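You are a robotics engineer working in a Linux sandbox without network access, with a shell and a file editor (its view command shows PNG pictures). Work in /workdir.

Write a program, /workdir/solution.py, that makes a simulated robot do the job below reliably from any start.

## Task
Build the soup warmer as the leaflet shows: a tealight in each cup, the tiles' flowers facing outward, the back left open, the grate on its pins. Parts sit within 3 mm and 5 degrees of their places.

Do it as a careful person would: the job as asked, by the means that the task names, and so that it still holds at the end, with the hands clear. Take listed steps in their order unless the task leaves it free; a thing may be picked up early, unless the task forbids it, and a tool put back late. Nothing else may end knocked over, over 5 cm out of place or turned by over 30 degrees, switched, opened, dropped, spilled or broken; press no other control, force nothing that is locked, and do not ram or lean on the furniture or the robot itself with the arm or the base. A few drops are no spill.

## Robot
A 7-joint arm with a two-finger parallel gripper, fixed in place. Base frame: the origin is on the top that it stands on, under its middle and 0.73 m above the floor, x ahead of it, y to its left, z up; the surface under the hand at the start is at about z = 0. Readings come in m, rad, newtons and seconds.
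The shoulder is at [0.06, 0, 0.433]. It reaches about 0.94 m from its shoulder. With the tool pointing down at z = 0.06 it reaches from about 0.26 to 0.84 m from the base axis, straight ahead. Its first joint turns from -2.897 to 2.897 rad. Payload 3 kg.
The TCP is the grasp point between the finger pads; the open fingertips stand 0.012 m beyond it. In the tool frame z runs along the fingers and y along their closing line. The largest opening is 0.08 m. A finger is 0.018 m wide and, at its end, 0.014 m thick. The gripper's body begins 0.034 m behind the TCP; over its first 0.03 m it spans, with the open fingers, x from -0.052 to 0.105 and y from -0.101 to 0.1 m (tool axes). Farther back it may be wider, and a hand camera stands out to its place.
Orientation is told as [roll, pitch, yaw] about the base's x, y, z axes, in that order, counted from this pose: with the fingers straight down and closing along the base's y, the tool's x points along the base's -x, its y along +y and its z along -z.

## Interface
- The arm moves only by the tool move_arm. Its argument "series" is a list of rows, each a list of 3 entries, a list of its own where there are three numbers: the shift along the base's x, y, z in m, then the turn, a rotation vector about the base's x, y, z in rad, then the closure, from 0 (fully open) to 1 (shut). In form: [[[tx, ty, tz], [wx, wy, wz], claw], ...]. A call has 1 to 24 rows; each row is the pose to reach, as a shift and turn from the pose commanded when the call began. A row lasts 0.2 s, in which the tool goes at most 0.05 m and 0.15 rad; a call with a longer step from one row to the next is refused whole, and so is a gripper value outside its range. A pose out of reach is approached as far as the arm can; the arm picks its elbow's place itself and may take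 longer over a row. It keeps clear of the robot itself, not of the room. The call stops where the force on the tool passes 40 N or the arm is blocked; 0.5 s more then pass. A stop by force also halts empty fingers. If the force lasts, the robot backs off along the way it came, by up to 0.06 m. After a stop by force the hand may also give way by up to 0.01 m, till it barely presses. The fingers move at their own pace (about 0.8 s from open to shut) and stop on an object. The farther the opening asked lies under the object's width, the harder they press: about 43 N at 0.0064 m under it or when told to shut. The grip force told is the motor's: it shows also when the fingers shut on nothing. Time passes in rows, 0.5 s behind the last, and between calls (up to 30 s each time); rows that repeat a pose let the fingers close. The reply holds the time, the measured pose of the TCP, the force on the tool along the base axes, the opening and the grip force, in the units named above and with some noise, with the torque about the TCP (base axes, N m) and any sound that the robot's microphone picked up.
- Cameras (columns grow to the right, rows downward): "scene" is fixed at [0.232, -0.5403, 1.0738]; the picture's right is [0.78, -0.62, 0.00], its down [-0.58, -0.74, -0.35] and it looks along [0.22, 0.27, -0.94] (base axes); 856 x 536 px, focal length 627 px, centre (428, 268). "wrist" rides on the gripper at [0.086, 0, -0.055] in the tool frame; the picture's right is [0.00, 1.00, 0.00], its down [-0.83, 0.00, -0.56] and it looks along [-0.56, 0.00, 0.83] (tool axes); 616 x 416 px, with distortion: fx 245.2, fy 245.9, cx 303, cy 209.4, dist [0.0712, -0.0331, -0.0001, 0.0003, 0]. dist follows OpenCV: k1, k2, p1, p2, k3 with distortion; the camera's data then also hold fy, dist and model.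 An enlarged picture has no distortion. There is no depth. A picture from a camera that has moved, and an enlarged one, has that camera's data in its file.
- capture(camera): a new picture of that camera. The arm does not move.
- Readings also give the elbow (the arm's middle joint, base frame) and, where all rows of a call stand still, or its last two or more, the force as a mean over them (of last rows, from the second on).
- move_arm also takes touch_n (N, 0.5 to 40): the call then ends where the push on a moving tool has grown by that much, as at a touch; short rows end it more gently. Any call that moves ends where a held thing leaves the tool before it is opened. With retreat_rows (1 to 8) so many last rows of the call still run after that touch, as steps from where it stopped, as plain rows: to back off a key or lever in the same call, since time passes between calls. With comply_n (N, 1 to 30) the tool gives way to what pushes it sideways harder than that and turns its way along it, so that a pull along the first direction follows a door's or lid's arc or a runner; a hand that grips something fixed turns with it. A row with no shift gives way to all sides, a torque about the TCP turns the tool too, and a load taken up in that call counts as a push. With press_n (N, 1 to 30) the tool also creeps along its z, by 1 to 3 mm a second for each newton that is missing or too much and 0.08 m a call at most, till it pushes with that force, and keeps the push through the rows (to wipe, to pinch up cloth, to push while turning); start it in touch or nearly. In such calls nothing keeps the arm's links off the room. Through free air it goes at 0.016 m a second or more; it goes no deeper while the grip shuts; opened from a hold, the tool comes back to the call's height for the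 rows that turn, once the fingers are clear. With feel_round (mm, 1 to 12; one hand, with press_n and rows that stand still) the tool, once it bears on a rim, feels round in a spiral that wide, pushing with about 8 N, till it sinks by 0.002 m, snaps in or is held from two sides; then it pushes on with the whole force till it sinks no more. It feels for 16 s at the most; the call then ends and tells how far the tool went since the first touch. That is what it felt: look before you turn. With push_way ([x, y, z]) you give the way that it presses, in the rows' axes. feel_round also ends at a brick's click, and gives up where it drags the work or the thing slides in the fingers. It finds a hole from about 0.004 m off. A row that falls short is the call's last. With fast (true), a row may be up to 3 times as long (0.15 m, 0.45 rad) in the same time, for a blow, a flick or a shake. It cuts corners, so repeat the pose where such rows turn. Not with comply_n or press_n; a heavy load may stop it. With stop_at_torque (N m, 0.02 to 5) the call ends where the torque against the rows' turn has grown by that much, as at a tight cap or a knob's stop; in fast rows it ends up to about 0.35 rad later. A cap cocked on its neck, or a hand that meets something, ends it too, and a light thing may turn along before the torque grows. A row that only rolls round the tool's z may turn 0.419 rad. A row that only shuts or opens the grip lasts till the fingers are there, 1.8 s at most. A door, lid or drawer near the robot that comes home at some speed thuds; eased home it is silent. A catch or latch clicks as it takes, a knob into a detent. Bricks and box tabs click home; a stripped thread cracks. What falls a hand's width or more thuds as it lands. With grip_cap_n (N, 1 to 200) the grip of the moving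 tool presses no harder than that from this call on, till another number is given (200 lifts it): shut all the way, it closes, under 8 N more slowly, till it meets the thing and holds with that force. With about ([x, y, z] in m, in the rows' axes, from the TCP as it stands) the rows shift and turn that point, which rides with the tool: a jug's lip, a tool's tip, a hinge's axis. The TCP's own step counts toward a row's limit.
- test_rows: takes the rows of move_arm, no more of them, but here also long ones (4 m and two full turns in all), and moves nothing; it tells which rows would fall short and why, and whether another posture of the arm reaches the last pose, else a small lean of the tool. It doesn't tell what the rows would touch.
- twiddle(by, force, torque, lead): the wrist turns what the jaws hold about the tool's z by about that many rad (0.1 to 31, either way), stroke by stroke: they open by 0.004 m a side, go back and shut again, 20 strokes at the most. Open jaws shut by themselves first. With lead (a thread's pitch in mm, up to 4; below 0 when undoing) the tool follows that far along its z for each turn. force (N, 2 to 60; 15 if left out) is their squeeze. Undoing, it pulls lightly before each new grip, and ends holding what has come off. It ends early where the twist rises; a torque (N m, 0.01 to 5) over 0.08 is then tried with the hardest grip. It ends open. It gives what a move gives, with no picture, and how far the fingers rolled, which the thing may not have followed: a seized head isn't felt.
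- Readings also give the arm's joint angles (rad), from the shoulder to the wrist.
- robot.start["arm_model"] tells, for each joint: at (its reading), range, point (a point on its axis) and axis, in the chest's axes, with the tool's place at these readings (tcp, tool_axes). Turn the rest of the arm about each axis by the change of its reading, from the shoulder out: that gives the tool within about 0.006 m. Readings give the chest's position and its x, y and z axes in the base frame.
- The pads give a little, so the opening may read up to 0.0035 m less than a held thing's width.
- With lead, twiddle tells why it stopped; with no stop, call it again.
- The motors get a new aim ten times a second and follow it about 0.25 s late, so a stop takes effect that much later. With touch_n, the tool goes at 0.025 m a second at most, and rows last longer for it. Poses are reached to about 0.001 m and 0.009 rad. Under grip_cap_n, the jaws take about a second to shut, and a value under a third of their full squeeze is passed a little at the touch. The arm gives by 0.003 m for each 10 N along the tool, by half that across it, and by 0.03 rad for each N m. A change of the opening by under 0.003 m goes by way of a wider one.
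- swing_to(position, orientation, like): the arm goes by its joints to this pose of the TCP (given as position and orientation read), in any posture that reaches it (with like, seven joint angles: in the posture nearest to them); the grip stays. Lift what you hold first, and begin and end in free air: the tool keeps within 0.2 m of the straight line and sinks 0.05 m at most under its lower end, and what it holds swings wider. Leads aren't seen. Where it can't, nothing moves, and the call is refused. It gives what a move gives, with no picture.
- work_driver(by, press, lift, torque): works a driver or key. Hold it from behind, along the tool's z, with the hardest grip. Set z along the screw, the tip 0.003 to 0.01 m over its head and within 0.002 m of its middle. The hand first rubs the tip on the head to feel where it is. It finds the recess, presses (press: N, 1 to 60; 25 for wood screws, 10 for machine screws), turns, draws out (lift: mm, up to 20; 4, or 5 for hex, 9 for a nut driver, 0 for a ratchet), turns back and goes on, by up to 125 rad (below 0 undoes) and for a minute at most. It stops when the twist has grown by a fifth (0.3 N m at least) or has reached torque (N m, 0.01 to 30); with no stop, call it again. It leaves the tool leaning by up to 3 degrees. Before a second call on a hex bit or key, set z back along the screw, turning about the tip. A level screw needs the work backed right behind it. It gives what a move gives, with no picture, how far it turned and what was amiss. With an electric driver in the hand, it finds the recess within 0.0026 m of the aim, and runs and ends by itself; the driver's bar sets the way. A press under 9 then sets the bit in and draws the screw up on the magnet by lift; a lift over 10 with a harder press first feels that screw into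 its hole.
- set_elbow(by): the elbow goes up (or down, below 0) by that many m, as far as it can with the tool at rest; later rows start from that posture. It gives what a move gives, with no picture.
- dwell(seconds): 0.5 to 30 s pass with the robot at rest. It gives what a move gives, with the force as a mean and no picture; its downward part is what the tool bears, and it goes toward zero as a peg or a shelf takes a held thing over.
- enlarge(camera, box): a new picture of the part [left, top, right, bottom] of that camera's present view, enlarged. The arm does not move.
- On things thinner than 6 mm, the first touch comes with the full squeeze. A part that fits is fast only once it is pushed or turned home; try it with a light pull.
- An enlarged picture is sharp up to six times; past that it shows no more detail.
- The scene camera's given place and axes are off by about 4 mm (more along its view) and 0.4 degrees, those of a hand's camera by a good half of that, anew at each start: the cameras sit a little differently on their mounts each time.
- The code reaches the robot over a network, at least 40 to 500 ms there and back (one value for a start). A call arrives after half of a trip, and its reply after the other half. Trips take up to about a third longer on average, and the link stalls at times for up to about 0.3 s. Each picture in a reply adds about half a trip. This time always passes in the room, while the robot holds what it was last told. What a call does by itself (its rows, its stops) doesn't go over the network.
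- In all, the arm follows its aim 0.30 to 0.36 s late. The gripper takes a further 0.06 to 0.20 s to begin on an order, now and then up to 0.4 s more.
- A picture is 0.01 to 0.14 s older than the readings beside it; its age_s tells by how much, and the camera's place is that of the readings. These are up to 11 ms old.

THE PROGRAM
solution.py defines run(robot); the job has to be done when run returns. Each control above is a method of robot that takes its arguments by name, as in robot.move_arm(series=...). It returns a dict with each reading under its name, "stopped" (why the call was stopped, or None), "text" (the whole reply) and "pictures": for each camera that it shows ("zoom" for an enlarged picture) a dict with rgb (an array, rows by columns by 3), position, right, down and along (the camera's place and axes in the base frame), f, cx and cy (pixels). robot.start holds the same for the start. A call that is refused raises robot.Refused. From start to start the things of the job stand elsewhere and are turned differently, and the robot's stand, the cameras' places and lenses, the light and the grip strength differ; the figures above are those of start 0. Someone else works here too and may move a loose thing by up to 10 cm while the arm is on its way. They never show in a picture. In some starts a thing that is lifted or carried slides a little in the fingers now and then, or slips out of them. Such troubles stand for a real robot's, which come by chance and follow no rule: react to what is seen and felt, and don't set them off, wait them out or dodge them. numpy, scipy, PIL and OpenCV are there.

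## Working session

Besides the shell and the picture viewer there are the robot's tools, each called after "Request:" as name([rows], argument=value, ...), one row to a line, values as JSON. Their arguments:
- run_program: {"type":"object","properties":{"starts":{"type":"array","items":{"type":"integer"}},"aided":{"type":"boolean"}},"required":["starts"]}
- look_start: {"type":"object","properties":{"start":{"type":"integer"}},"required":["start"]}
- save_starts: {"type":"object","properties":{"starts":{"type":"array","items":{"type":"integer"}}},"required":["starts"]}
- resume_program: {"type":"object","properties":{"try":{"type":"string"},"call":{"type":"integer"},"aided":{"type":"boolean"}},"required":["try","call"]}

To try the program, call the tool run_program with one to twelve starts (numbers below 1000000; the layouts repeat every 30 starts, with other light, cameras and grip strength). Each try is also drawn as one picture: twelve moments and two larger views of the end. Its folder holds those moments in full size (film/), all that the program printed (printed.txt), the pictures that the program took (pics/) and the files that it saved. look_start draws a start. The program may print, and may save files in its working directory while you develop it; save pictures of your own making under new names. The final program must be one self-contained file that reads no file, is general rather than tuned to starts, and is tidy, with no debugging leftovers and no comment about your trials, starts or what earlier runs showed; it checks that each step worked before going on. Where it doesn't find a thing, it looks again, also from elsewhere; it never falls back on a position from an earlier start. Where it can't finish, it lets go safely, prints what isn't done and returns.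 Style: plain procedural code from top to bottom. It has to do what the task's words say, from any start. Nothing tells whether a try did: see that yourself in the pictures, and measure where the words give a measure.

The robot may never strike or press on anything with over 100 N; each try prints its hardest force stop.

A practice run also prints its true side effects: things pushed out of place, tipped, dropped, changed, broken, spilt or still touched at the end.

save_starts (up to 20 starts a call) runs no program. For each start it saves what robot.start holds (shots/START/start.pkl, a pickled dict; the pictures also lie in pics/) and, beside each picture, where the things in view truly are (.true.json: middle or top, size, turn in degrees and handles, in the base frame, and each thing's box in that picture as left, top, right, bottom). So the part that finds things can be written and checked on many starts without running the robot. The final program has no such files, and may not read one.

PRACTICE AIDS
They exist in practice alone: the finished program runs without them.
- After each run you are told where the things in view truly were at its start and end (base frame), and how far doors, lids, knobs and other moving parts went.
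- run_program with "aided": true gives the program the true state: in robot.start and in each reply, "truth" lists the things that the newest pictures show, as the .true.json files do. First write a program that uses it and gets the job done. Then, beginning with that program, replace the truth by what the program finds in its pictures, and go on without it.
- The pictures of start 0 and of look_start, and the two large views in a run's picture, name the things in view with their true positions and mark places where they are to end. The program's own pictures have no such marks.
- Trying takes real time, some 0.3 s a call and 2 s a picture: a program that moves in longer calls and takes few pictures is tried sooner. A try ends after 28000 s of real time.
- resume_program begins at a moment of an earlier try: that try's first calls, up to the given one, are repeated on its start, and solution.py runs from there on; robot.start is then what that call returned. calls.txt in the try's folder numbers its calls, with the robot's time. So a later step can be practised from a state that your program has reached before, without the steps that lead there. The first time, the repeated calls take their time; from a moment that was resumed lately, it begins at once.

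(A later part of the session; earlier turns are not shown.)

```bash
cd /workdir; cat src/4_plan.py; cat dev/flip.py; cat dev/fl.sh
```

```text
# ---------------------------------------------------------------- choosing grips

# How much wider than a part the fingers open.
PLAY = 11 * MM
# The cost of a grip that only serves to move a part to the open table.
ROUGH = 6
LEANS = (0, 6, -6, 12, -12, 19, -19, 26, -26)
SLIDING_LEANS = (0, 10, -10, 17, -17, 24, -24, 32, -32, 40, 46, 52, 58)
TURNING_LEANS = range(-60, 61, 10)
STEEP = [side * lean for side in (1, -1) for lean in (35, 42, 48, 56, 64, 70, 80, 90)]


def grip_at(height, lean, depth, yaw=0):
    """The hand's pose on a part: the pads meet its axis at a height, this far from their tips."""
    return frame((0, 0, height * MM), yaw * DEG, lean * DEG) @ frame((0, 0, (12 - depth) * MM))


def grip_above(floor, lean, yaw=0):
    """A grip whose fingertips reach down to a height on the part."""
    return grip_at(floor + 5 * np.cos(lean * DEG) + 9 * abs(np.sin(lean * DEG)), lean, 5, yaw)


def grips(part):
    """Families of grips on a part: the width they span, a cost for makeshifts, and the hand's poses."""
    kind = part["kind"]
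    if overturned(part):
        return [(WIDTH[kind], ROUGH + cost + more,
                 [frame(pitch=end * DEG) @ grip_above(more - 6, lean) for lean in TURNING_LEANS])
                for end, cost in ((0, 0), (180, 8)) for more in (0, 3)]
    if kind in ROUND:
        floor = -2.5 if kind == "cup" else -1
        return [(WIDTH[kind], 0.6 * more, [grip_above(floor + more, lean) for lean in LEANS])
                for more in (0, 2.5)]
    if kind == "post":
        usual = [grip_at(15, lean, 6) for lean in LEANS]
        usual += [grip_at(12, lean, max(2, (abs(lean) - 38) / 8)) for lean in STEEP]
        along = [grip_at(height, lean, 2) for height in (22, 0, -14) for lean in STEEP if abs(lean) > 60]
        wide = LEANS + (33, -33, 39, -39, 45, -45)
        ends = [frame(roll=side * 90 * DEG) @ grip_above(-7.5, lean) for lean in wide for side in (1, -1)]
        return [(20 * MM, 0, usual), (20 * MM, 1.2, along + [grip_at(24, lean, 5) for lean in LEANS]),
                (28 * MM, ROUGH, [grip_at(17, lean, 4, 45) for lean in wide]), (73 * MM, 2, ends)]
    if kind == "tile":
        edge = [(4 * MM, cost, [frame((along * MM, 0, 0)) @ grip_above(floor, lean, yaw)
                                for along in places for lean in LEANS for yaw in (0, 180)])
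                for floor, places, cost in ((4, [0], 0), (16, [0], 2), (14, [-25, 25], 4))]
        across = [(50 * MM, cost, [frame(roll=face * 90 * DEG) @ grip_above(floor, lean, yaw)
                                   for face in (1, -1) for yaw in (0, 180) for lean in (-4, -12, -20)])
                  for floor, cost in ((-5, 0), (-1, 1))]
        corner = [frame((side * 40 * MM, 0, 0)) @ grip_above(8, side * lean * np.cos(yaw * DEG), yaw)
                  for side in (1, -1) for yaw in (0, 180) for lean in (40, 50, 60)]
        return edge + across + [(4 * MM, 2, corner)]
    return [(8 * MM, cost, [frame((x * MM, 0, 0)) @ grip_above(floor, lean, 90)
                            for x in bars for lean in LEANS])
            for floor, bars, cost in ((-5, [0], 0), (-2.5, [0], 1), (-2.5, [-32, 32], ROUGH))]


def hand_options(part, poses, holds, gap, lift=0.0):
    """Hand poses (by grip and part pose) with their costs."""
    hands = shifted(np.array(poses)[None] @ np.array(holds)[:, None], z=lift)
    return hands, pose_costs(height_map(part), hands.reshape(-1, 4, 4), gap).reshape(hands.shape[:2])


def plan_moves(part, targets, roughest=np.inf):
    """Ways to take a part to one of the targets: their cost, the grip and the hand's last pose."""
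    kind, plans = part["kind"], []
    ends = [pose for target in targets for pose in alike(kind, target)]
    for width, makeshift, holds in grips(part):
        picks, pick_costs = hand_options(part, alike(kind, part["pose"]), holds, width + PLAY)
        usable = np.isfinite(pick_costs).any(1)
        if makeshift > roughest or not usable.any():
            continue
        picks, pick_costs, holds = picks[usable], pick_costs[usable], np.array(holds)[usable]
        pick_costs += makeshift + part["failures"] * (2 + world["chance"].random(pick_costs.shape))
        places, place_costs = hand_options(part, ends, holds, width + PLAY, DROP[kind])
        twists = np.abs(polar(picks)[2][:, :, None] - polar(places)[2][:, None])
        costs = pick_costs[:, :, None] + place_costs[:, None] + 0.04 * twists
        grip, pick, place = best = np.unravel_index(costs.argmin(), costs.shape)
        if np.isfinite(costs[best]):
            plans.append(dict(cost=costs[best], part=part, grip=inv(part["pose"]) @ picks[grip, pick],
                              width=width, place=places[grip, place]))
    return plans


def plan_building(part):
    """Ways to take a part straight to a free seat."""
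    return plan_moves(part, seats(part["kind"]).values(), ROUGH - 1)


def leaning_spots(heights):
    """Poses in which a tile stands on its end beside the base and leans on a post."""
    spots = [base()["pose"] @ frame(yaw=side * DEG) @ frame((x * MM, -82 * MM, 48 * MM), roll=-13 * DEG)
             @ frame(yaw=face * DEG, pitch=90 * DEG)
             for side in range(0, 360, 90) for x in (-68, 68) for face in (0, 180)]
    foot = np.array([[59.5, 0, z] for z in range(-30, 31, 10)]) * MM
    return [spot for spot in spots if not lookup(heights, apply(spot, foot)).any()]


def free_spots(part):
    """Poses in which a part can be set down on the table, to be gripped anew."""
    heights = height_map(part)
    if part["kind"] == "tile" and abs(part["pose"][2, 1]) > 0.7:
        return leaning_spots(heights)
    free = (heights == 0) & (MAP_POINTS[..., 0] > 0.18)
    room = cv2.distanceTransform(free.astype(np.uint8), cv2.DIST_L2, 5) * CELL
    offset = MAP_POINTS - world["arm"]["points"][0, :2]
    score = np.minimum(room, 0.13) - 0.25 * np.abs(np.linalg.norm(offset, axis=2) - 0.5)
    score -= 0.03 * np.linalg.norm(MAP_POINTS - part["pose"][:2, 3], axis=2)
    spot = np.unravel_index(score.argmax(), score.shape)
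    turns = {"post": [(0, 0), (0, -90), (35, -90), (-35, -90)],
             "tile": [(yaw, 0) for yaw in range(0, 360, 60)],
             "grate": [(0, 0), (90, 0)]}.get(part["kind"], [(0, 0)])
    if overturned(part):
        # The hand cannot tip far near the table: a quarter turn is nearly made, and the part settles.
        turns = [(yaw, pitch) for yaw in range(0, 360, 45) for pitch in (100, 15)]
    bearing = np.arctan2(*offset[spot][::-1])
    poses = [frame(yaw=bearing + yaw * DEG, pitch=pitch * DEG) for yaw, pitch in turns]
    return [shifted(pose, *MAP_POINTS[spot], height_under(part["kind"], pose)) for pose in poses]


def plan_stopovers(part):
    """Ways to set a part down on the open table, rated also by how it can go on from there."""
    plans, before = [], dict(part)
    for spot in free_spots(part):
        ways = plan_moves(part, [spot])
        part.update(pose=spot, failures=0)
        onward = min([plan["cost"] for plan in plan_building(part)] + [30]) if ways else None
        if ways and overturned(part):
            onward += min(grip_costs(part, [levelled(part["kind"], spot)])[0], 30)
        part.update(before)
        if ways and (onward < 30 or apart(part["pose"], spot) > 0.05 or overturned(part)):
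            plans += [dict(plan, cost=2 + plan["cost"] + onward, spots=[spot]) for plan in ways]
    return plans


def grip_costs(part, poses):
    """For each of these poses of a part, the cost of the easiest grip on it."""
    step = 3 if part["kind"] in ROUND else 1
    ends = [end for pose in poses for end in alike(part["kind"], pose)[::step]]
    costs = [makeshift + hand_options(part, ends, holds, width + PLAY)[1].min(0)
             for width, makeshift, holds in grips(part)]
    return np.min(costs, axis=0).reshape(len(poses), -1).min(1)


def slide_shifts(part, heights):
    """The ways along which a part can be slid, and how much room it has at their ends."""
    kind, pose = part["kind"], part["pose"]
    half = height_under(kind, pose)
    free = (heights < max(pose[2, 3] - half, 5 * MM * (kind == "tile")) + 4 * MM).astype(np.uint8)
    room = cv2.distanceTransform(free, cv2.DIST_L2, 5) * CELL
    body = apply(pose, 0.9 * surface_points(KINDS[kind]["solids"], 6 * MM))
    shifts = np.vstack([length * MM * ring(24) for length in (13, 25, 45, 70)])
    paths = shifts[:, None] * np.linspace(0.1, 1, 10)[:, None]
    level = np.ptp(lookup(world["ground"], pose[:3, 3] + paths), axis=1) == 0
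    shifts = shifts[level & (half < 15 * MM) & (lookup(room, body + paths[:, :, None]).min((1, 2)) > 0)]
    if kind == "tile" and half < 22 * MM:
        # Lengthwise a tile also comes off whatever it leans on.
        shifts = np.vstack([shifts, np.outer([120, -120, 80, -80], unit(pose[:3, 0] * [1, 1, 0])) * MM])
    return shifts, lookup(room, body + shifts[:, None]).min(1)


def plan_slides(part):
    """Ways to slide a low part under the closed fingertips to where it is easier to grip."""
    pose, heights, plans = part["pose"], height_map(part), []
    shifts, room = slide_shifts(part, heights)
    top = pose[:3, 3] + [0, 0, min(height_under(part["kind"], pose), 11 * MM)]
    hands = np.array([frame(top, yaw * DEG, lean * DEG) @ frame((-9 * MM * np.sign(lean), 0, 12 * MM))
                      for yaw in range(0, 360, 10) for lean in SLIDING_LEANS])
    starts = pose_costs(heights, hands, 0) + part["failures"] * (2 + world["chance"].random(len(hands)))
    hands, starts = hands[np.isfinite(starts)], starts[np.isfinite(starts)]
    if not len(shifts) or not len(hands):
        return plans
    ends = np.array([shifted(pose, *shift) for shift in shifts])
    onward = grip_costs(part, ends)
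    worthwhile = (onward + 4 <= grip_costs(part, [pose])) | (part["failures"] % 3 == 2)
    onward = np.minimum(onward, 40) + 10 * np.abs(polar(ends)[1] - 0.5)
    onward += 50 * (room == 0) - 30 * np.minimum(room, 0.06)
    for way in [way for way in np.argsort(onward) if worthwhile[way]][:10]:
        costs = (starts + pose_costs(heights, shifted(hands, *shifts[way]), 0)) / 2
        hand = hands[costs.argmin()]
        plans.append(dict(cost=costs.min() + onward[way], part=part, grip=inv(pose) @ hand, slide=shifts[way],
                          place=shifted(hand, *shifts[way])))
    return [plan for plan in plans if np.isfinite(plan["cost"])]

# harness: turns one cup and one tealight upside down (or on its side) with the program's own turning, then forgets it
FL = dict(todo=["cup", "tealight"], part=None, turns=0)
_choose0, _ends0, _set0, _measure0, _stock0, _mh0 = choose, ends_told_apart, set_down, measure, take_stock, measure_hold
def measure(part, views):
    if not FL["part"]: return _measure0(part, views)
    t = min([t for t in DBG["truth"] if part["kind"] in t["name"]], key=lambda t: np.linalg.norm(t["centre"] - part["pose"][:3, 3]))
    part["pose"] = part["pose"].copy(); part["pose"][:3, 3] = t["centre"]
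    part["pose"] = fit(part, views, part["pose"], [0.3 * MM] * 3 + [0.01, 0.01, 0.1])[0]
    return True
def take_stock(view): return None if FL["part"] else _stock0(view)
def measure_hold(): return True if FL["part"] else _mh0()
def choose(kind):
    if DBG["n"] > 260: raise RuntimeError("cap")
    if kind == "post": return world.update(surveys=9)
    if len(FL["todo"]) == 2: FL["todo"] = [WHICH(base()["pose"])]
    if kind in FL["todo"] and not FL["part"]:
        FL["todo"].remove(kind); p = min(loose(kind), key=lambda p: np.linalg.norm(p["pose"][:2, 3]))
        p["pose"] = p["pose"] @ frame(pitch=np.pi); FL.update(part=kind, turns=QUARTERS[int(world["wood"][2] * 1e4 + len(FL["todo"])) % len(QUARTERS)]); log("FAKE", kind, FL["turns"])
    if FL["part"]:
        plans = ways_to_take([p for p in loose(kind) if overturned(p)])
        if plans:
            r = min(plans, key=lambda plan: plan["cost"]); _choose(r, None, kind); return r
        FL["part"] = None
    return _choose0(kind)
def ends_told_apart(part, view):
    r = _ends0(part, view); log("ENDS", part["kind"], "flipped" if r is not part["pose"] else "kept", "facing %.2f" % (unit(camera_of(view)[:3, 3] - part["pose"][:3, 3]) @ part["pose"][:3, 2]), fmt(part["pose"]), vs_truth(part["kind"], part["pose"]))
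    return part["pose"] if FL["part"] else r
def set_down(spots):
    part = world["held"]; _set0(spots)
    if FL["part"] and not world["held"]:
        FL["turns"] -= 1
        if not FL["turns"]:
            FL["part"] = None; part["pose"] = frame(part["pose"][:3, 3] + [0.02, -0.02, 0.1]); log("FORGET"); lose(part)
#!/bin/bash
for r in runs/$1*; do echo "=== $r"; grep -v -E 'fit#|lower f|MOVE|PICK_UP|SEAT|parts 13|mount|SIGHT|LOOK_AROUND|SET_DOWN|ENDS [a-z]+ kept facing 0.[4-9].* t[0-9]\.[0-9]\)|HOLD#.* t[0-2]\)' $r/log.txt | sed -E 's/ t[0-9]+ \[.*$//; s/ +/ /g; s/hand \([^y]*y[^ ]* /hand (/; s/-> \([^y]*y[^ ]* /-> (/; s/doubts.*//' | cut -c1-140 | head -${2:-45}; done
```

```bash
cd /workdir; cat dev/lib.py; cat dev/dbg.py; dev/fl.sh 034_start241 70
```

```text
import pickle,glob,sys,time,json,os
for f in sorted(glob.glob('/workdir/src/*.py')): exec(compile(open(f).read(),f,'exec'))
np.set_printoptions(precision=1,suppress=True,linewidth=200)
def load_survey(n):
    d=glob.glob(f'/workdir/runs/00[78]_start{n}')[0]
    D=pickle.load(open(d+'/D.pkl','rb'))
    T=list({tuple(x['centre']):x for _,_,t in D for x in t}.values())
    world.clear(); world.update(mount=np.eye(4),gap=0.08,held=None,hold=None,parts=[],lost=[],tall=np.zeros(MAP_POINTS.shape[:2],np.float32))
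    views=[]; st=pickle.load(open(f'/workdir/shots/{n}/start.pkl','rb')); note(st); learn_arm(st); learn_lens(st['pictures']['wrist'])
    for c,(p,R),_ in D:
        H=np.eye(4); H[:3,:3]=R@np.diag([-1,1,-1]); H[:3,3]=p; world['hand']=H; views.append(make_view(c)); views[-1]['rgb']=rgb_of(views[-1])
    return views,T
def rgb_of(v): return (np.clip(cv2.cvtColor(v['lab'],cv2.COLOR_Lab2RGB),0,1)*255).astype(np.uint8)
COL=dict(wood=(90,70,40),blue=(0,0,255),slate=(0,200,200),white=(255,255,255),black=(0,120,0),copper=(255,80,0),gold=(255,255,0),pink=(255,0,255))
def classes(v):
    im=np.zeros(v['lab'].shape,np.uint8)
    for k,c in COL.items(): im[shows(v,k)]=c
    return im
def save(ims,cols,name='/workdir/v/a.png',scale=1):
    ims=[cv2.resize(i,None,fx=scale,fy=scale,interpolation=cv2.INTER_AREA if scale<1 else cv2.INTER_CUBIC) for i in ims]
    h=max(i.shape[0] for i in ims); w=max(i.shape[1] for i in ims)
    M=np.zeros((-(-len(ims)//cols)*h,cols*w,3),np.uint8)
    for k,i in enumerate(ims): M[k//cols*h:k//cols*h+i.shape[0],k%cols*w:k%cols*w+i.shape[1]]=i
    cv2.imwrite(name,M[...,::-1])
def truth_pose(t):
    return frame(t['centre'],yaw=t['yaw']*DEG)
def draw_part(im,part,pose,v,col=(0,255,0),sc=1):
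    pts,tan,o=visible_edges(part,pose,v)
    if len(pts):
        for u,oo in zip(project(v,apply(pose,pts)),o):
            cv2.circle(im,tuple(np.round((u+.5)*sc*16-8).astype(int)),10,col if oo else (255,0,255),-1,cv2.LINE_AA,4)
def crop(v,part,poses,r=0.06,size=300):
    c=project(v,poses[0][:3,3]); h=r*pixels_per_metre(v,poses[0][:3,3]); sc=size/(2*h)
    M=np.array([[sc,0,size/2-sc*c[0]],[0,sc,size/2-sc*c[1]]]); im=cv2.warpAffine(rgb_of(v),M,(size,size),flags=cv2.INTER_CUBIC)
    for pose,col in zip(poses,[(0,255,0),(255,0,0),(0,0,255)]):
        pts,tan,o=visible_edges(part,pose,v)
        if len(pts):
            for u,oo in zip(project(v,apply(pose,pts)),o):
                cv2.circle(im,tuple(np.round(((u-c)*sc+size/2)*16).astype(int)),16 if oo else 6,col,-1,cv2.LINE_AA,4)
    return im
import copy
def load_run(name):
    global RUN,D
    RUN=glob.glob(f'/workdir/runs/{name}*')[0]; D=pickle.load(open(RUN+'/dbg.pkl','rb'))
    world.clear(); world.update(copy.deepcopy(D['world0'])); return D
def get_view(n,tall=False):
    f=sorted([g for g in glob.glob(f'{RUN}/pics/*.png') if '/000_' not in g],key=lambda g:int(g.split('/')[-1].split('_')[0]))[sorted(D['pics']).index(n)]; meta=D['pics'][n]
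    world['gap']=meta['gap']; keep=world['held']
    world['held']=meta['held'] and dict(kind=meta['held'][0],pose=meta['held'][1])
    v=make_view(dict(meta,rgb=cv2.imread(f)[...,::-1].copy())); world['held']=keep; v['n']=n
    return cover_tall_things(v) if tall else v
def get_fit(k):
    F=D['fits'][k]; world['mount']=F['mount']; world['parts']=[dict(kind=a,pose=b,slot=None) for a,b in F['others']]
    return dict(kind=F['kind'],pose=F['pose'],slot=None),[get_view(n) for n in F['views']],F
def overlay(v,part,poses):
    im=rgb_of(v).copy()
    for p,c in zip(poses,[(0,255,0),(255,0,0),(0,0,255)]): draw_part(im,part,p,v,c)
    return im
def truth_of(n,kind,near):
    ts=[t for t in D['tr'][n] or [] if kind in t['name']]
    return min(ts,key=lambda t:np.linalg.norm(t['centre']-near[:3,3])) if ts else None
def recalibrate():
    V=[get_view(n) for n in sorted(D['pics'])[:11]]; pose=base()['pose']; keep=world['parts']; world['parts']=[]; world['mount']=np.eye(4)
    for reach in (8*MM,2*MM): pose,s=fit(dict(kind='base'),V,pose,[0.01, 0.01, 0.02 * MM, 2e-4, 2e-4, 0.1] + [5 * MM] * 3 + [0.01] * 3,reach)
    world['parts']=keep; base()['pose']=pose
def remap():
    V=[get_view(n) for n in sorted(D['pics'])[:7]]; map_tall_things(V)


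# ================================================================ debug wrappers (dev builds only)
import pickle, time, traceback
np.set_printoptions(precision=2, suppress=True, linewidth=220)
DBG = dict(log=[], truth=[], n=0, depth=0, fits=[], t=0, tr={}, pics={})
def log(*a):
    DBG["log"].append("%3d %s%s" % (DBG["n"], " " * DBG["depth"], " ".join(str(x) for x in a)))
def fmt(p): return "(%.1f %.1f %.1f y%.1f t%.1f)" % (*(p[:3, 3] * 1000), heading(p) / DEG, tilt(p) / DEG)
def fmt6(a, b):
    d = inv(b) @ a
    return "[%.2f %.2f %.2f | %.1f %.1f %.1f]" % (*(d[:3, 3] * 1000), *(Rotation.from_matrix(d[:3, :3]).as_rotvec() / DEG))
def vs_truth(kind, pose):
    ts = [t for t in DBG["truth"] if kind in t["name"]]
    if not ts: return ""
    t = min(ts, key=lambda t: np.linalg.norm(t["centre"] - pose[:3, 3]))
    per = 360 if kind == "base" else 360 / KINDS[kind]["alike"]
    return "E(%.1f %.1f %.1f y%.0f t%d)" % (*((pose[:3, 3] - t["centre"]) * 1000), 0 if per == 15 else (heading(pose) / DEG - t["yaw"] + per / 2) % per - per / 2, t["tilt"])
class Spy:
    def __init__(self, robot): self.r = robot; self.start = robot.start; self.Refused = robot.Refused
    def __getattr__(self, name):
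        f = getattr(self.r, name)
        def call(**k):
            DBG["n"] += 1
            try: r = f(**k)
            except Exception as e:
                log("REFUSED", name, str(k)[:200], str(e)[:200]); raise
            if r.get("truth"):
                DBG["truth"] = r["truth"]
            if name in ("capture", "enlarge"):
                DBG["pic"] = DBG["n"]; DBG["tr"][DBG["n"]] = r.get("truth")
            if name == "test_rows" and "would fall short" in r: log("TEST", str(r["would fall short"])[:160])
            if name in ("move_arm", "swing_to"):
                opts = {a: b for a, b in k.items() if a not in ("series", "like", "position", "orientation")}
                DBG.setdefault("moves", []).append((DBG["n"], k, {a: b for a, b in r.items() if a not in ("pictures", "truth")}))
                if r["stopped"] or "sound" in r["text"] or "short" in r["text"] or "heard" in r["text"] or "press_n" in k or np.linalg.norm(r["force"]) > 6:
                    extra = [l for l in r["text"].split("\n") if l.split(":")[0] not in ("t", "position", "orientation", "force", "torque", "finger_gap", "grip_force", "joint angles", "elbow", "chest position", "chest axes", "joints allow a turn about the tool's z of")]
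                    log("MOVE", opts, "z%.1f" % (r["position"][2] * 1000), "F", r["force"], "T", r["torque"], "gap", r["finger_gap"], " / ".join(extra).replace("the force on the tool changed by as much as was asked", "touch").split("; the commanded")[0][:260])
                if name == "swing_to" and np.abs(np.array(r["joint angles"]) - k["like"]).max() > 0.5: log("POSTURE", np.array(r["joint angles"]), np.array(k["like"]))
                DBG["q"] = r["joint angles"]; DBG["t"] = r["t"]
            return r
        return call
def wrap(name, before=None, after=None):
    f = globals()[name]
    def g(*a, **k):
        s = before(*a, **k) if before else None
        DBG["depth"] += 1
        try: r = f(*a, **k)
        finally: DBG["depth"] -= 1
        if after: after(r, s, *a, **k)
        return r
    globals()[name] = g
def _view(r, s, picture):
    r["n"] = DBG["pic"]; r["held"] = world["held"] and (world["held"]["kind"], world["held"]["pose"])
    DBG["pics"][DBG["pic"]] = dict({k: v for k, v in picture.items() if k != "rgb"}, gap=world["gap"], held=r["held"])
wrap("make_view", after=_view)
def _fit(r, s, part, views, pose, sigma, reach=3 * MM, pivot=None):
    if DBG.get("quiet") == "hold": return
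    DBG["fits"].append(dict(kind=part["kind"], views=[v["n"] for v in views], pose=pose, sigma=sigma, reach=reach, pivot=pivot, out=r, mount=s, n=DBG["n"],
                            others=[(p["kind"], p["pose"]) for p in world["parts"] if p is not part]))
    if not DBG.get("quiet"):
        log("fit#%d" % (len(DBG["fits"]) - 1), part["kind"], "%.2f" % r[1], fmt6(r[0], pose), vs_truth(part["kind"], r[0]))
wrap("fit", lambda *a, **k: world["mount"], _fit)
def _disc0(kind, views):
    DBG["quiet"] = True
    DBG.setdefault("states", []).append(("discover", DBG["n"], kind, [v["n"] for v in views], pickle.loads(pickle.dumps(world["parts"]))))
    return list(world["parts"])
def _disc(r, s, kind, views):
    DBG["quiet"] = False
    new = [p for p in world["parts"] if not any(p is o for o in s)]
    if len(views) < 7 and (new or r): log("DISCOVER", kind, [v["n"] for v in views], [fmt(p["pose"]) + vs_truth(kind, p["pose"]) for p in new], "doubts", np.round(r, 2).tolist())
wrap("discover", _disc0, _disc)
def _loc0(*a):
    q = DBG.get("quiet"); DBG["quiet"] = True; return q
def _loc(r, s, part, *a):
    DBG["quiet"] = s
    if not s: log("LOCATE", part["kind"], "%.2f" % r[1], fmt(r[0]), vs_truth(part["kind"], r[0]))
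wrap("locate", _loc0, _loc)
def _hold0():
    DBG["quiet"] = "hold"; DBG["best"] = 0
    return world["hold"]
def _hold(r, s):
    DBG["quiet"] = False
    part = world["held"]
    DBG["fits"].append(dict(kind=part["kind"], views=[DBG["pic"]], pose=world["hand"] @ s, pivot=world["hand"], out=(part["pose"], DBG["best"]), mount=world["mount"], n=DBG["n"],
                            others=[(p["kind"], p["pose"]) for p in world["parts"] if p is not part]))
    d = world["hold"] @ inv(s)
    log("HOLD#%d" % (len(DBG["fits"]) - 1), part["kind"], r, "%.2f" % DBG["best"], (world["hold"] - s)[:3, 3] * 1000, Rotation.from_matrix(d[:3, :3]).as_rotvec() / DEG, vs_truth(part["kind"], part["pose"]))
wrap("measure_hold", _hold0, _hold)
wrap("fit", after=lambda r, s, *a, **k: DBG.update(best=max(DBG.get("best", 0), r[1])))
def _bear(r, s):
    log("mount", fmt6(world["mount"], np.eye(4)))
    DBG["truth"] = list({tuple(t["centre"]): t for n in sorted(DBG["tr"]) for t in DBG["tr"][n] or []}.values())
    log("parts", len(world["parts"]), " ".join(p["kind"][:2] + vs_truth(p["kind"], p["pose"]) for p in world["parts"]))
    DBG["world0"] = pickle.loads(pickle.dumps({k: v for k, v in world.items() if k != "robot"}))
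wrap("get_bearings", after=_bear)
def _choose(r, s, kind):
    DBG.setdefault("states", []).append(("choose", DBG["n"], kind, world["hand"], pickle.loads(pickle.dumps(world["parts"]))))
    log("CHOOSE", kind, r and "cost %.1f part %s hand %s -> %s %s" % (r["cost"], fmt(r["part"]["pose"]), fmt(r["part"]["pose"] @ r["grip"]), fmt(r["place"]), "SPOT" * ("spots" in r) + "SLIDE" * ("slide" in r)), "t%d" % DBG["t"], np.array(DBG["q"]))
wrap("choose", after=_choose)
for _name in ("sight", "pick_up", "insert"):
    wrap(_name, after=lambda r, s, *a, _name=_name: (not r or _name == "pick_up") and log(_name.upper(), r, "gap %.1f" % (world["gap"] * 1000)))
wrap("check_seat", after=lambda r, s, part, seat: log("SEAT", part["kind"], part["slot"]))
wrap("lose", lambda part: log("LOSE", part["kind"], fmt(part["pose"])))
wrap("set_down", lambda *a: log("SET_DOWN"))
wrap("survey", lambda *a: log("SURVEY", *a))
wrap("look_around", lambda place, *a: log("LOOK_AROUND", np.array(place) * 1000))
wrap("travel", after=lambda r, s, goal, *a: r or log("TRAVEL failed", fmt(goal), fmt(world["hand"])))
wrap("look_from", after=lambda r, s, *a: r or log("LOOK_FROM failed"))
wrap("lower_to", after=lambda r, s, pose, stride, force, **k: log("lower f%d" % force, "left %.1f" % (r * 1000), "off", (world["hand"] - pose)[:2, 3] * 1000, "%.1f" % (askew(world["hand"], pose) / DEG)))
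def _insp0(): DBG["quiet"] = True; DBG["la"] = None
def _insp(r, s):
    V = DBG["views"]; o = []
    for part in world["parts"]:
        if part["slot"] is not None:
            pose, merit = fit_resting(part, V, part["pose"]); c = colour_share(part, V, part["pose"])
            a = agreement(colour_maps(part, V, part["pose"][:3, 3]), np.array([part["pose"], part["pose"] @ frame(yaw=np.pi)])) * 1e3
            o.append("%s %.2f c%.2f d%.1f" % (part["kind"][:2], merit, c, apart(pose, part["pose"]) * 1000) + (" %.1f/%.1f" % tuple(a) if part["kind"] == "tile" else ""))
    DBG["quiet"] = False
    log("INSPECT", [v["n"] for v in V], " | ".join(o))
wrap("inspect", _insp0, _insp)
wrap("look_around", after=lambda r, s, *a: DBG.update(views=r))
_run = run
def run(robot):
    t0 = time.process_time()
    try:
        spy = Spy(robot)
        if "arm_model" not in robot.start or "wrist" not in robot.start.get("pictures", {}):
            spy.start = dict(robot.dwell(seconds=0.5), arm_model=robot.start.get("arm_model") or ARM_MODEL, pictures=robot.capture(camera="wrist")["pictures"])
        _run(spy)
    except Exception:
        log(traceback.format_exc()); print(traceback.format_exc()[-500:])
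    import resource
    log("END cpu %.0f t %.0f rss %.0f" % (time.process_time() - t0, DBG["t"], resource.getrusage(resource.RUSAGE_SELF).ru_maxrss / 1024))
    open("log.txt", "w").write("\n".join(DBG["log"]) + "\n")
    pickle.dump({k: DBG.get(k) for k in ("fits", "pics", "tr", "world0", "states", "moves")}, open("dbg.pkl", "wb"))
ARM_MODEL = {'at': [0.44576, 0.12723, 0.00227, 2.37557, -0.00052, 0.63879, 0.44855], 'range': [[-2.86234, 2.86234], [-1.72788, 1.72788], [-2.86234, 2.86234], [0.10472, 3.03687], [-2.86234, 2.86234], [-0.57596, 3.12414], [-3.64774, 2.07694]], 'point': [[0.06, 0.0, 0.0], [0.06, 0.0, 0.0], [0.0962, 0.0173, 0.3135], [0.17, 0.0528, 0.303], [0.4359, 0.1807, 0.0439], [0.4359, 0.1807, 0.0439], [0.5152, 0.2189, -0.0631]], 'axis': [[0.0, 0.0, 1.0], [-0.4312, 0.9023, 0.0], [0.1146, 0.0547, 0.9919], [-0.4333, 0.9013, 0.0003], [0.5372, 0.2585, -0.8029], [-0.4337, 0.9011, 0.0], [0.0, -0.0001, -1.0]], 'slides': [False, False, False, False, False, False, False], 'tcp': [0.5152, 0.2189, -0.1631], 'tool_axes': [[-1.0, 0.0, 0.0], [0.0, 1.0, -0.0001], [0.0, -0.0001, -1.0]]}
=== runs/034_start241
 0 SURVEY
 23 CHOOSE cup cost 20.0 part (616.1 -498.5 9.1 y-12.1 t0.3) hand (t0.3) -> (t0.0) 
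 26 LOCATE cup 1.74 (614.5 -495.8 9.1 y3.2 t0.2) E(0.5 0.2 0.1 y0 t0)
 26 CHOOSE cup cost 20.0 part (614.5 -495.8 9.1 y3.2 t0.2) hand (t0.2) -> (t0.0) 
 44 CHOOSE cup cost 20.0 part (480.0 -408.0 9.1 y-8.8 t0.2) hand (t0.2) -> (t0.0) 
 61 FAKE tealight 2
 61 CHOOSE tealight cost 65.8 part (674.5 -256.2 16.0 y-7.9 t180.0) hand (t20.0) -> (t60.0) SPOT
 67 ENDS tealight flipped facing -0.46 (674.3 -256.1 16.3 y-8.0 t179.7) E(0.3 -0.1 0.3 y0 t0)
 75 CHOOSE tealight cost 53.8 part (392.9 -372.6 19.0 y-3.2 t90.0) hand (t30.0) -> (t24.4) SPOT
 80 ENDS tealight kept facing 0.28 (396.1 -370.3 19.1 y-3.3 t89.8) E(0.1 -0.3 0.1 y0 t90)
 87 FORGET
 87 LOSE tealight (416.2 -392.0 119.0 y-0.0 t0.0)
 93 DISCOVER tealight [90, 93] ['(395.2 -375.4 19.1 y86.5 t89.9)E(0.2 -0.4 0.1 y0 t90)'] 
 93 CHOOSE tealight cost 20.2 part (755.3 -323.4 16.6 y4.3 t0.1) hand (t6.0) -> (t6.0) 
110 CHOOSE tealight cost 53.9 part (395.2 -375.4 19.1 y86.5 t89.9) hand (t31.1) -> (t24.4) SPOT
115 LOCATE tealight 1.37 (395.9 -376.0 19.0 y87.1 t89.8) E(0.9 -1.0 0.0 y0 t90)
115 CHOOSE tealight cost 10.0 part (395.9 -376.0 19.0 y87.1 t89.8) hand (t30.9) -> (t45.0) SPOT
119 LOSE tealight (395.9 -376.0 19.0 y87.1 t89.8)
119 DISCOVER tealight [119] [] 
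126 DISCOVER tealight [123, 126] ['(394.9 -375.5 19.2 y85.5 t89.9)E(-0.1 -0.5 0.2 y0 t90)'] 
126 CHOOSE tealight cost 53.9 part (394.9 -375.5 19.2 y85.5 t89.9) hand (t30.9) -> (t24.4) SPOT
129 LOCATE tealight 1.50 (395.8 -376.1 19.0 y86.9 t89.9) E(0.8 -1.1 0.0 y0 t90)
129 CHOOSE tealight cost 10.0 part (395.8 -376.1 19.0 y86.9 t89.9) hand (t30.6) -> (t45.0) SPOT
133 LOSE tealight (395.8 -376.1 19.0 y86.9 t89.9)
133 DISCOVER tealight [133] [] 
140 DISCOVER tealight [137, 140] ['(395.0 -375.9 19.3 y89.5 t87.7)E(0.0 -0.9 0.3 y0 t90)'] 
140 CHOOSE tealight cost 53.9 part (395.0 -375.9 19.3 y89.5 t87.7) hand (t32.8) -> (t24.4) SPOT
143 LOCATE tealight 1.43 (395.6 -375.7 19.0 y87.8 t89.7) E(0.6 -0.7 0.0 y0 t90)
143 CHOOSE tealight cost 10.0 part (395.6 -375.7 19.0 y87.8 t89.7) hand (t30.2) -> (t45.0) SPOT
147 LOSE tealight (395.6 -375.7 19.0 y87.8 t89.7)
147 DISCOVER tealight [147] [] 
154 DISCOVER tealight [151, 154] ['(395.0 -375.6 19.1 y86.1 t89.7)E(0.0 -0.6 0.1 y0 t90)'] 
154 CHOOSE tealight cost 53.9 part (395.0 -375.6 19.1 y86.1 t89.7) hand (t31.0) -> (t24.4) SPOT
157 LOCATE tealight 1.50 (395.3 -376.2 19.0 y86.7 t89.9) E(0.3 -1.2 0.0 y0 t90)
157 CHOOSE tealight cost 10.0 part (395.3 -376.2 19.0 y86.7 t89.9) hand (t30.6) -> (t45.0) SPOT
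161 LOSE tealight (395.3 -376.2 19.0 y86.7 t89.9)
161 DISCOVER tealight [161] [] 
168 DISCOVER tealight [165, 168] ['(395.0 -375.9 19.3 y84.1 t88.1)E(0.0 -0.9 0.3 y0 t90)'] 
168 CHOOSE tealight cost 53.9 part (395.0 -375.9 19.3 y84.1 t88.1) hand (t32.6) -> (t24.4) SPOT
171 LOCATE tealight 1.46 (395.5 -375.8 19.1 y88.3 t89.6) E(0.5 -0.8 0.1 y0 t90)
171 CHOOSE tealight cost 10.0 part (395.5 -375.8 19.1 y88.3 t89.6) hand (t30.4) -> (t45.0) SPOT
175 LOSE tealight (395.5 -375.8 19.1 y88.3 t89.6)
175 DISCOVER tealight [175] [] 
182 DISCOVER tealight [179, 182] ['(395.1 -376.1 19.3 y83.9 t87.8)E(0.1 -1.1 0.3 y0 t90)'] 
182 CHOOSE tealight cost 53.9 part (395.1 -376.1 19.3 y83.9 t87.8) hand (t32.9) -> (t24.4) SPOT
185 LOCATE tealight 1.44 (395.7 -376.1 19.0 y88.0 t89.7) E(0.7 -1.1 0.0 y0 t90)
185 CHOOSE tealight cost 10.0 part (395.7 -376.1 19.0 y88.0 t89.7) hand (t30.5) -> (t45.0) SPOT
189 LOSE tealight (395.7 -376.1 19.0 y88.0 t89.7)
189 DISCOVER tealight [189] [] 
196 DISCOVER tealight [193, 196] ['(395.2 -376.0 19.3 y88.2 t88.0)E(0.2 -1.0 0.3 y0 t90)'] 
196 CHOOSE tealight cost 53.9 part (395.2 -376.0 19.3 y88.2 t88.0) hand (t32.6) -> (t24.4) SPOT
199 LOCATE tealight 1.40 (395.5 -376.1 19.1 y86.6 t89.9) E(0.5 -1.1 0.1 y0 t90)
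199 CHOOSE tealight cost 10.0 part (395.5 -376.1 19.1 y86.6 t89.9) hand (t30.6) -> (t45.0) SPOT
203 LOSE tealight (395.5 -376.1 19.1 y86.6 t89.9)
203 DISCOVER tealight [203] [] 
210 DISCOVER tealight [207, 210] ['(395.1 -376.1 19.3 y89.0 t87.9)E(0.1 -1.1 0.3 y0 t90)'] 
210 CHOOSE tealight cost 53.9 part (395.1 -376.1 19.3 y89.0 t87.9) hand (t32.2) -> (t24.4) SPOT
213 LOCATE tealight 1.44 (394.5 -376.0 19.1 y89.1 t89.8) E(-0.5 -1.0 0.1 y0 t90)
215 LOCATE tealight 1.61 (394.8 -375.3 19.1 y86.0 t89.3) E(-0.2 -0.3 0.1 y0 t90)
215 ENDS tealight kept facing -0.26 (394.8 -375.3 19.1 y86.0 t89.3) E(-0.2 -0.3 0.1 y0 t90)
215 CHOOSE tealight cost 10.0 part (394.8 -375.3 19.1 y86.0 t89.3) hand (t29.5) -> (t45.0) SPOT
219 LOSE tealight (394.8 -375.3 19.1 y86.0 t89.3)
219 DISCOVER tealight [219] [] 
224 DISCOVER tealight [221, 224] ['(395.0 -376.1 19.1 y86.2 t89.5)E(-0.0 -1.1 0.1 y0 t90)'] 
224 CHOOSE tealight cost 53.9 part (395.0 -376.1 19.1 y86.2 t89.5) hand (t30.9) -> (t24.4) SPOT
227 LOCATE tealight 1.47 (395.8 -376.3 19.0 y86.0 t89.9) E(0.8 -1.3 0.0 y0 t90)
227 CHOOSE tealight cost 10.0 part (395.8 -376.3 19.0 y86.0 t89.9) hand (t30.3) -> (t45.0) SPOT
231 LOSE tealight (395.8 -376.3 19.0 y86.0 t89.9)
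231 DISCOVER tealight [231] [] 
238 DISCOVER tealight [235, 238] ['(395.1 -375.8 19.3 y89.0 t88.0)E(0.1 -0.8 0.3 y0 t90)'] 
```

```bash
cd /workdir; cat src/3_arm.py
```

```text
# ---------------------------------------------------------------- the arm

# Changes of the joint angles that swing the wrist aside, by less and by more.
ASIDE = [(side * shoulder, 0.2, -1.1 * side * shoulder, 0.6, side * wrist, -0.9, -0.87 * side * wrist)
         for shoulder, wrist in ((-0.8, 1.5), (-0.4, 2.2)) for side in (1, -1)]


def learn_arm(start):
    model, chest = start["arm_model"], np.array(start["chest position"])
    hand = frame(chest + model["tcp"])
    hand[:3, :3] = np.array(model["tool_axes"]).T * [-1, 1, -1]
    world["arm"] = dict(at=np.array(model["at"]), range=np.array(model["range"]), hand=hand,
                        axes=np.array(model["axis"]), points=chest + model["point"])


def arm_chain(joints):
    """For rows of joint angles: the hand's poses, and the joints' axes and places."""
    arm = world["arm"]
    pose, axes, points = np.tile(np.eye(4), (len(joints), 1, 1)), [], []
    for angles, axis, point in zip((joints - arm["at"]).T, arm["axes"], arm["points"]):
        axes.append(pose[:, :3, :3] @ axis)
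        points.append(pose[:, :3, :3] @ point + pose[:, :3, 3])
        turn = np.tile(np.eye(4), (len(joints), 1, 1))
        turn[:, :3, :3] = Rotation.from_rotvec(np.outer(angles, axis)).as_matrix()
        turn[:, :3, 3] = point - turn[:, :3, :3] @ point
        pose = pose @ turn
    return pose @ arm["hand"], np.stack(axes, 1), np.stack(points, 1)


def polar(poses):
    """Bearing and distance from the shoulder, and the hand's twist against that bearing."""
    offset = poses[..., :2, 3] - world["arm"]["points"][0, :2]
    bearing = np.arctan2(offset[..., 1], offset[..., 0])
    middle = -world["arm"]["range"][6].mean()
    twist = (heading(poses) - bearing - middle + np.pi) % (2 * np.pi) - np.pi + middle
    return bearing, np.linalg.norm(offset, axis=-1), twist


def solve_joints(poses, seeds):
    """Joint angles near these for hand poses, and how near the arm is to its limits (inf: out of reach)."""
    low, high = world["arm"]["range"].T + np.outer([0.4, -0.03], np.arange(7) == 3)
    joints = seeds
    for count in range(36):
        hands, axes, points = arm_chain(joints)
        turn = Rotation.from_matrix(poses[:, :3, :3] @ hands[:, :3, :3].transpose(0, 2, 1)).as_rotvec()
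        miss = np.c_[poses[:, :3, 3] - hands[:, :3, 3], 0.3 * turn]
        slopes = np.dstack([np.cross(axes, hands[:, None, :3, 3] - points), 0.3 * axes])
        drift = 0.1 * (seeds - joints) * [0, 0, 1, 0, 1, 0, 0] * (count < 24)
        rest = miss - (slopes * drift[..., None]).sum(1)
        damped = slopes.transpose(0, 2, 1) @ slopes + 4e-4 * np.eye(6)
        step = (slopes @ np.linalg.solve(damped, rest[..., None]))[..., 0] + drift
        step /= np.maximum(1, np.abs(step).max(1, keepdims=True) / 0.4)
        joints = np.clip(joints + step, low, high)
    spare = np.minimum(joints - low, high - joints)
    strain = (np.maximum(0.4 - spare, 0) ** 2).sum(1) * 12 + 0.1 * joints[:, 4] ** 2
    reached = (np.linalg.norm(miss, axis=1) < MM) & (spare.min(1) > 0.02)
    return joints, np.where(reached, strain, np.inf)


def cramped(joints, lift):
    """Tells where the arm would fold too tightly if the hand were lifted from these postures."""
    wrist = arm_chain(joints)[2][:, 5] - world["arm"]["points"][0]
    wrist[:, 2] += np.clip(-wrist[:, 2], 0, lift)
    return np.linalg.norm(wrist, axis=1) < 0.24


def postures(poses, lift=85 * MM):
    """Joint angles for hand poses, with their strain. Close to the robot the wrist is swung aside."""
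    bearing, _, twist = polar(poses)
    seeds = np.tile([0, 0.4, 0, 2.0, 0, 0.7, 0], (len(poses), 1))
    seeds[:, 0], seeds[:, 6] = bearing, -twist
    joints, strain = solve_joints(poses, seeds)
    tight = cramped(joints, lift) | (joints[:, 3] > 2.9)
    strain += 7 * cramped(joints, lift)
    for change in ASIDE if tight.any() else ():
        other, other_strain = solve_joints(poses[tight], seeds[tight] + change)
        other_strain += 1 + 0.2 * other[:, 4] ** 2 + 7 * cramped(other, lift)
        better = other_strain < strain[tight]
        index = np.flatnonzero(tight)[better]
        joints[index], strain[index] = other[better], other_strain[better]
    return joints, strain


def note(reply, asked=None):
    """Takes in the readings of a reply. The next rows count from the place asked for, if it was reached."""
    hand = aim = frame(reply["position"], *reply["orientation"][::-1])
    if asked is not None and not reply["stopped"] and "out of reach" not in reply["text"]:
        aim = shifted(hand, *(asked - hand)[:3, 3]) if apart(hand, asked) < 5 * MM else hand
    world.update(hand=hand, aim=aim, gap=reply["finger_gap"], joints=np.array(reply["joint angles"]))
    if world["held"]:
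        world["held"]["pose"] = hand @ world["hold"]


def rows_to(poses):
    """The rows that lead through these poses; their turns go on smoothly past half a circle."""
    rows, last = [], np.zeros(3)
    for pose in poses:
        shift, turn = difference(pose, world["aim"])
        last = min(turn, turn - 2 * np.pi * unit(turn), key=lambda option: np.linalg.norm(option - last))
        rows.append([shift.tolist(), last.tolist(), world["claw"]])
    return rows


def move(poses, **options):
    """One call of rows through these poses. Tells whether it ran to its end."""
    try:
        reply = world["robot"].move_arm(series=rows_to(poses), **options)
    except world["robot"].Refused:
        return False
    note(reply, None if "press_n" in options else poses[-1])
    return not reply["stopped"]


def follow(waypoints, stride=42 * MM, settle=2, **options):
    """Moves the hand through poses in short rows. Tells whether it got to the last one."""
    poses, last = [], world["aim"]
    for waypoint in waypoints:
        shift, turn = difference(waypoint, last)
        count = int(max(np.linalg.norm(shift) / stride, np.linalg.norm(turn) / 0.125)) + 1
        for share in np.arange(1, count + 1) / count:
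            poses.append(shifted(turned(last, share * turn), *share * shift))
        last = waypoint
    while poses:
        batch, poses = poses[:24 - settle], poses[24 - settle:]
        if not move(batch + batch[-1:] * (0 if poses else settle), **options):
            return False
        if apart(world["hand"], batch[-1]) > 5 * MM or askew(world["hand"], batch[-1]) > 2.2 * DEG:
            return False
    return True


def backed_off(hand, height):
    """The hand's pose at another height, such that the fingers stay on either side of what they grip."""
    way = np.array([0, 0, 1]) - hand[2, 1] * hand[:3, 1]
    return shifted(hand, *way * (height - hand[2, 3]) / way[2])


def ask_gap(width):
    """Sets the opening of the fingers for the moves to come."""
    world["claw"] = float(np.clip(1 - width / 0.08, 0, 1))


def holding():
    """Tells whether the part that was gripped is still between the fingers."""
    return world["gap"] > 0.8 * WIDTH[world["held"]["kind"]] - MM


# ---------------------------------------------------------------- keeping clear

def surface_points(solids, spacing):
    points = []
    for middle, half, is_round in solids:
        counts = np.ceil(2 * half / spacing).astype(int) + 1
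        grid = np.stack(np.meshgrid(*[np.linspace(-1, 1, count) for count in counts]), -1).reshape(-1, 3)
        grid = grid[np.abs(grid).max(1) > 0.999]
        if is_round:
            grid[:, :2] /= np.maximum(1, np.linalg.norm(grid[:, :2], axis=1, keepdims=True))
        points.append(middle + half * grid)
    return np.vstack(points)


def height_map(without=None):
    """The height of what stands on the table, but for one part."""
    heights = np.zeros_like(world["ground"])
    bodies = [corners(PLINTH)] + [apply(part["pose"], corners(solid)) for part in world["parts"]
                                  if part is not without for solid in KINDS[part["kind"]]["solids"]]
    for body in sorted(bodies, key=lambda body: body[:, 2].max()):
        paint(heights, cells(body), float(body[:, 2].max()))
    # Holders that show through the grate are under it.
    holders = world["holders"] * (without is None or without["kind"] != "grate")
    return np.maximum.reduce([heights, world["ground"], holders, world["tall"]])


def headroom(heights, poses, points):
    """For each pose, how far the lowest of these points is above the map."""
    rooms = []
    for batch in np.array_split(poses, len(poses) // 40 + 1):
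        placed = points @ batch[:, :3, :3].transpose(0, 2, 1) + batch[:, None, :3, 3]
        rooms.append((placed[..., 2] - lookup(heights, placed)).min(1))
    return np.concatenate(rooms)


def crowding(heights, poses, gap):
    """How close the hand comes to things at these poses (inf: it would touch them)."""
    fingers, body = surface_points(finger_solids(gap), 7 * MM), surface_points(HAND, 14 * MM)
    cost = np.zeros(len(poses))
    for margin, penalty in ((2, np.inf), (4, 2.0), (8, 0.6), (16, 0.15)):
        live = np.isfinite(cost)
        under_fingers = headroom(cv2.dilate(heights, disc(margin * MM)), poses[live], fingers) / MM
        under_body = headroom(cv2.dilate(heights, disc((margin + 4) * MM)), poses[live], body) / MM
        cost[live] += np.where((under_fingers < 0.8) | (under_body < 2 + margin / 2), penalty, 0)
    return cost


def pose_costs(heights, poses, gap):
    """How awkward these hand poses are for the arm and for what stands around (inf: impossible)."""
    cost = crowding(heights, poses, gap) + 2 * tilt(poses) ** 2
    live = np.isfinite(cost)
    if live.any():
        joints, strain = postures(poses[live])
        _, axes, points = arm_chain(joints)
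        elbow, wrist, bulge = points[:, 3], points[:, 5], points[:, 5] + 80 * MM * axes[:, 5]
        links = np.stack([bulge] + [wrist + (elbow - wrist) * share for share in (0, 0.2, 0.4, 0.6)], 1)
        room = (links[..., 2] - lookup(cv2.dilate(heights, np.ones((55, 55), np.uint8)), links)).min(1)
        outline = poses[live, :2, :3] @ surface_points(HAND, 60 * MM).T + poses[live, :2, 3:]
        column = np.linalg.norm(outline - world["arm"]["points"][0, :2, None], axis=1).min(1)
        cost[live] += np.where((room > 70 * MM) & (column > 0.1), strain + 7 * (column < 0.125), np.inf)
    return cost


def raised(pose, lift, posture, give=0.14):
    """A pose lifted, and moved away from the robot if the arm cannot fold that far; with its posture."""
    outward = frame(yaw=polar(pose)[0])[:3, 0]
    poses = np.array([shifted(pose, *(outward * more + [0, 0, lift])) for more in np.linspace(0, give, 8)])
    joints, strain = solve_joints(poses, np.tile(posture, (len(poses), 1)))
    first = (np.isfinite(strain) & (joints[:, 3] < 2.97)).argmax()
    return poses[first], joints[first]


def way_up(pose, lift, posture):
    """The first steps of a lift, as straight as the arm can make them."""
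    return [raised(pose, z, posture, 1.5 * z)[0] for z in np.array([3, 12, 40, 70]) * MM if z < lift]


def route(start, goal, posture):
    """How high over start and goal the arm swings clear of everything, and its postures on the way."""
    load, points = world["held"], surface_points(finger_solids(0.08) + HAND, 20 * MM)
    if load:
        carried = surface_points(KINDS[load["kind"]]["solids"], 20 * MM)
        points = np.vstack([points, apply(world["hold"], carried)])
    heights = np.maximum(cv2.dilate(height_map(load), disc(24 * MM)), 80 * MM) + (22 if load else 12) * MM
    lifts, more = np.maximum(-headroom(heights, np.array([start, goal]), points), 0), 0
    for _ in range(8):
        lifts += more
        first, last = raised(start, lifts[0], world["joints"])[1], raised(goal, lifts[1], posture)[1]
        joints = np.linspace(first, last, 33)
        lack = np.maximum(-headroom(heights, arm_chain(joints)[0], points), 0)
        if lack.max() < 3 * MM:
            break
        more = np.minimum([lack[:23].max(), lack[-23:].max()], 0.08)
    return lifts, joints


def swing(joints):
    """Takes the arm through a row of postures. Tells whether the hand got to the end.

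    A swing that bows or sags much, or that the robot refuses, is made in two halves.
    """
    path, half = arm_chain(joints)[0], len(joints) // 2
    end = path[-1]
    bow = path[:, :3, 3] - np.linspace(path[0, :3, 3], end[:3, 3], len(path))
    sag = path[[0, -1], 2, 3].min() - path[:, 2, 3].min()
    if np.linalg.norm(bow, axis=1).max() < 0.16 and sag < 45 * MM:
        orientation = Rotation.from_matrix(end[:3, :3]).as_euler("xyz")
        with suppress(world["robot"].Refused):
            note(world["robot"].swing_to(position=end[:3, 3].tolist(), orientation=orientation.tolist(),
                                         like=joints[-1].tolist()), end)
            return apart(world["hand"], end) < 5 * MM and askew(world["hand"], end) < 2 * DEG
    return follow([end]) if half < 2 else swing(joints[:half + 1]) and swing(joints[half:])


def travel(goal, then=None):
    """Goes up, across and down to a pose, in a posture that suits the next. Tells whether it is there."""
    start, load = world["hand"], world["held"]
    posture = (postures(goal[None], 10 * MM) if then is None else postures(then[None]))[0][0]
    lifts, joints = route(start, goal, posture)
    first, last = arm_chain(joints[[0, -1]])[0]
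    if lifts[0] > 4 * MM:
        follow(way_up(start, lifts[0], world["joints"]) + [first], settle=0)
    if load and not holding():
        return False
    if not (swing(joints) or apart(world["hand"], last) < 30 * MM and follow([last])):
        return False
    if apart(last, goal) < 4 * MM and askew(last, goal) < DEG:
        return True
    return follow(way_up(goal, lifts[1], posture)[:1:-1] + [goal])


# ---------------------------------------------------------------- looking

def look():
    return cover_tall_things(make_view(world["robot"].capture(camera="wrist")["pictures"]["wrist"]))


def look_closely(points):
    """An enlarged picture of the part of the view that holds these points."""
    lens = world["lens"]
    pixels = project(lens, points, world["hand"] @ inv(lens["hand_in_camera"]) @ world["mount"])
    low, high = np.clip(pixels.min(0), 0, lens["size"]), np.clip(pixels.max(0), 0, lens["size"])
    size = lens["size"] * np.clip(((high - low + 24) / lens["size"]).max(), 1 / 6, 0.95)
    corner = np.clip((low + high - size) / 2, 0, lens["size"] - size)
    area = [int(value) for value in (*corner, *(corner + size))]
    return make_view(world["robot"].enlarge(camera="wrist", box=area)["pictures"]["zoom"])


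def viewpoint(target, bearing, slope, distance):
    """The hand's pose that sets the camera a distance from a target, looking down at a slope."""
    sight = frame(yaw=bearing, pitch=slope)[:3, 0]
    hand = frame(yaw=bearing, pitch=slope - 62 * DEG)
    eye = inv(world["lens"]["hand_in_camera"])[:3, 3]
    return shifted(hand, *(target - distance * sight - hand[:3, :3] @ eye))


def look_from(target, bearing, slope, distance, earlier=()):
    """Goes to an easy viewpoint near the one asked for, and away from those of earlier pictures."""
    changes = [(turn, tip, more)
               for turn in range(-165, 181, 15) for tip in (0, -12, 12) for more in (0, 0.04)]
    poses = np.array([viewpoint(target, bearing + turn * DEG, slope + tip * DEG, distance + more)
                      for turn, tip, more in changes])
    heights = np.maximum(height_map(world["held"]), 90 * MM)
    cost = pose_costs(heights, poses, 0.08) + np.abs(changes) @ [0.03, 0.04, 10]
    cost += 80 * np.maximum(0.33 - polar(poses)[1], 0)
    sights = unit((poses @ inv(world["lens"]["hand_in_camera"]))[:, :3, 3] - target)
    for view in earlier:
        cost += 8 * (sights @ unit(camera_of(view)[:3, 3] - target) > np.cos(28 * DEG))
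    return np.isfinite(cost.min()) and travel(poses[cost.argmin()])
```

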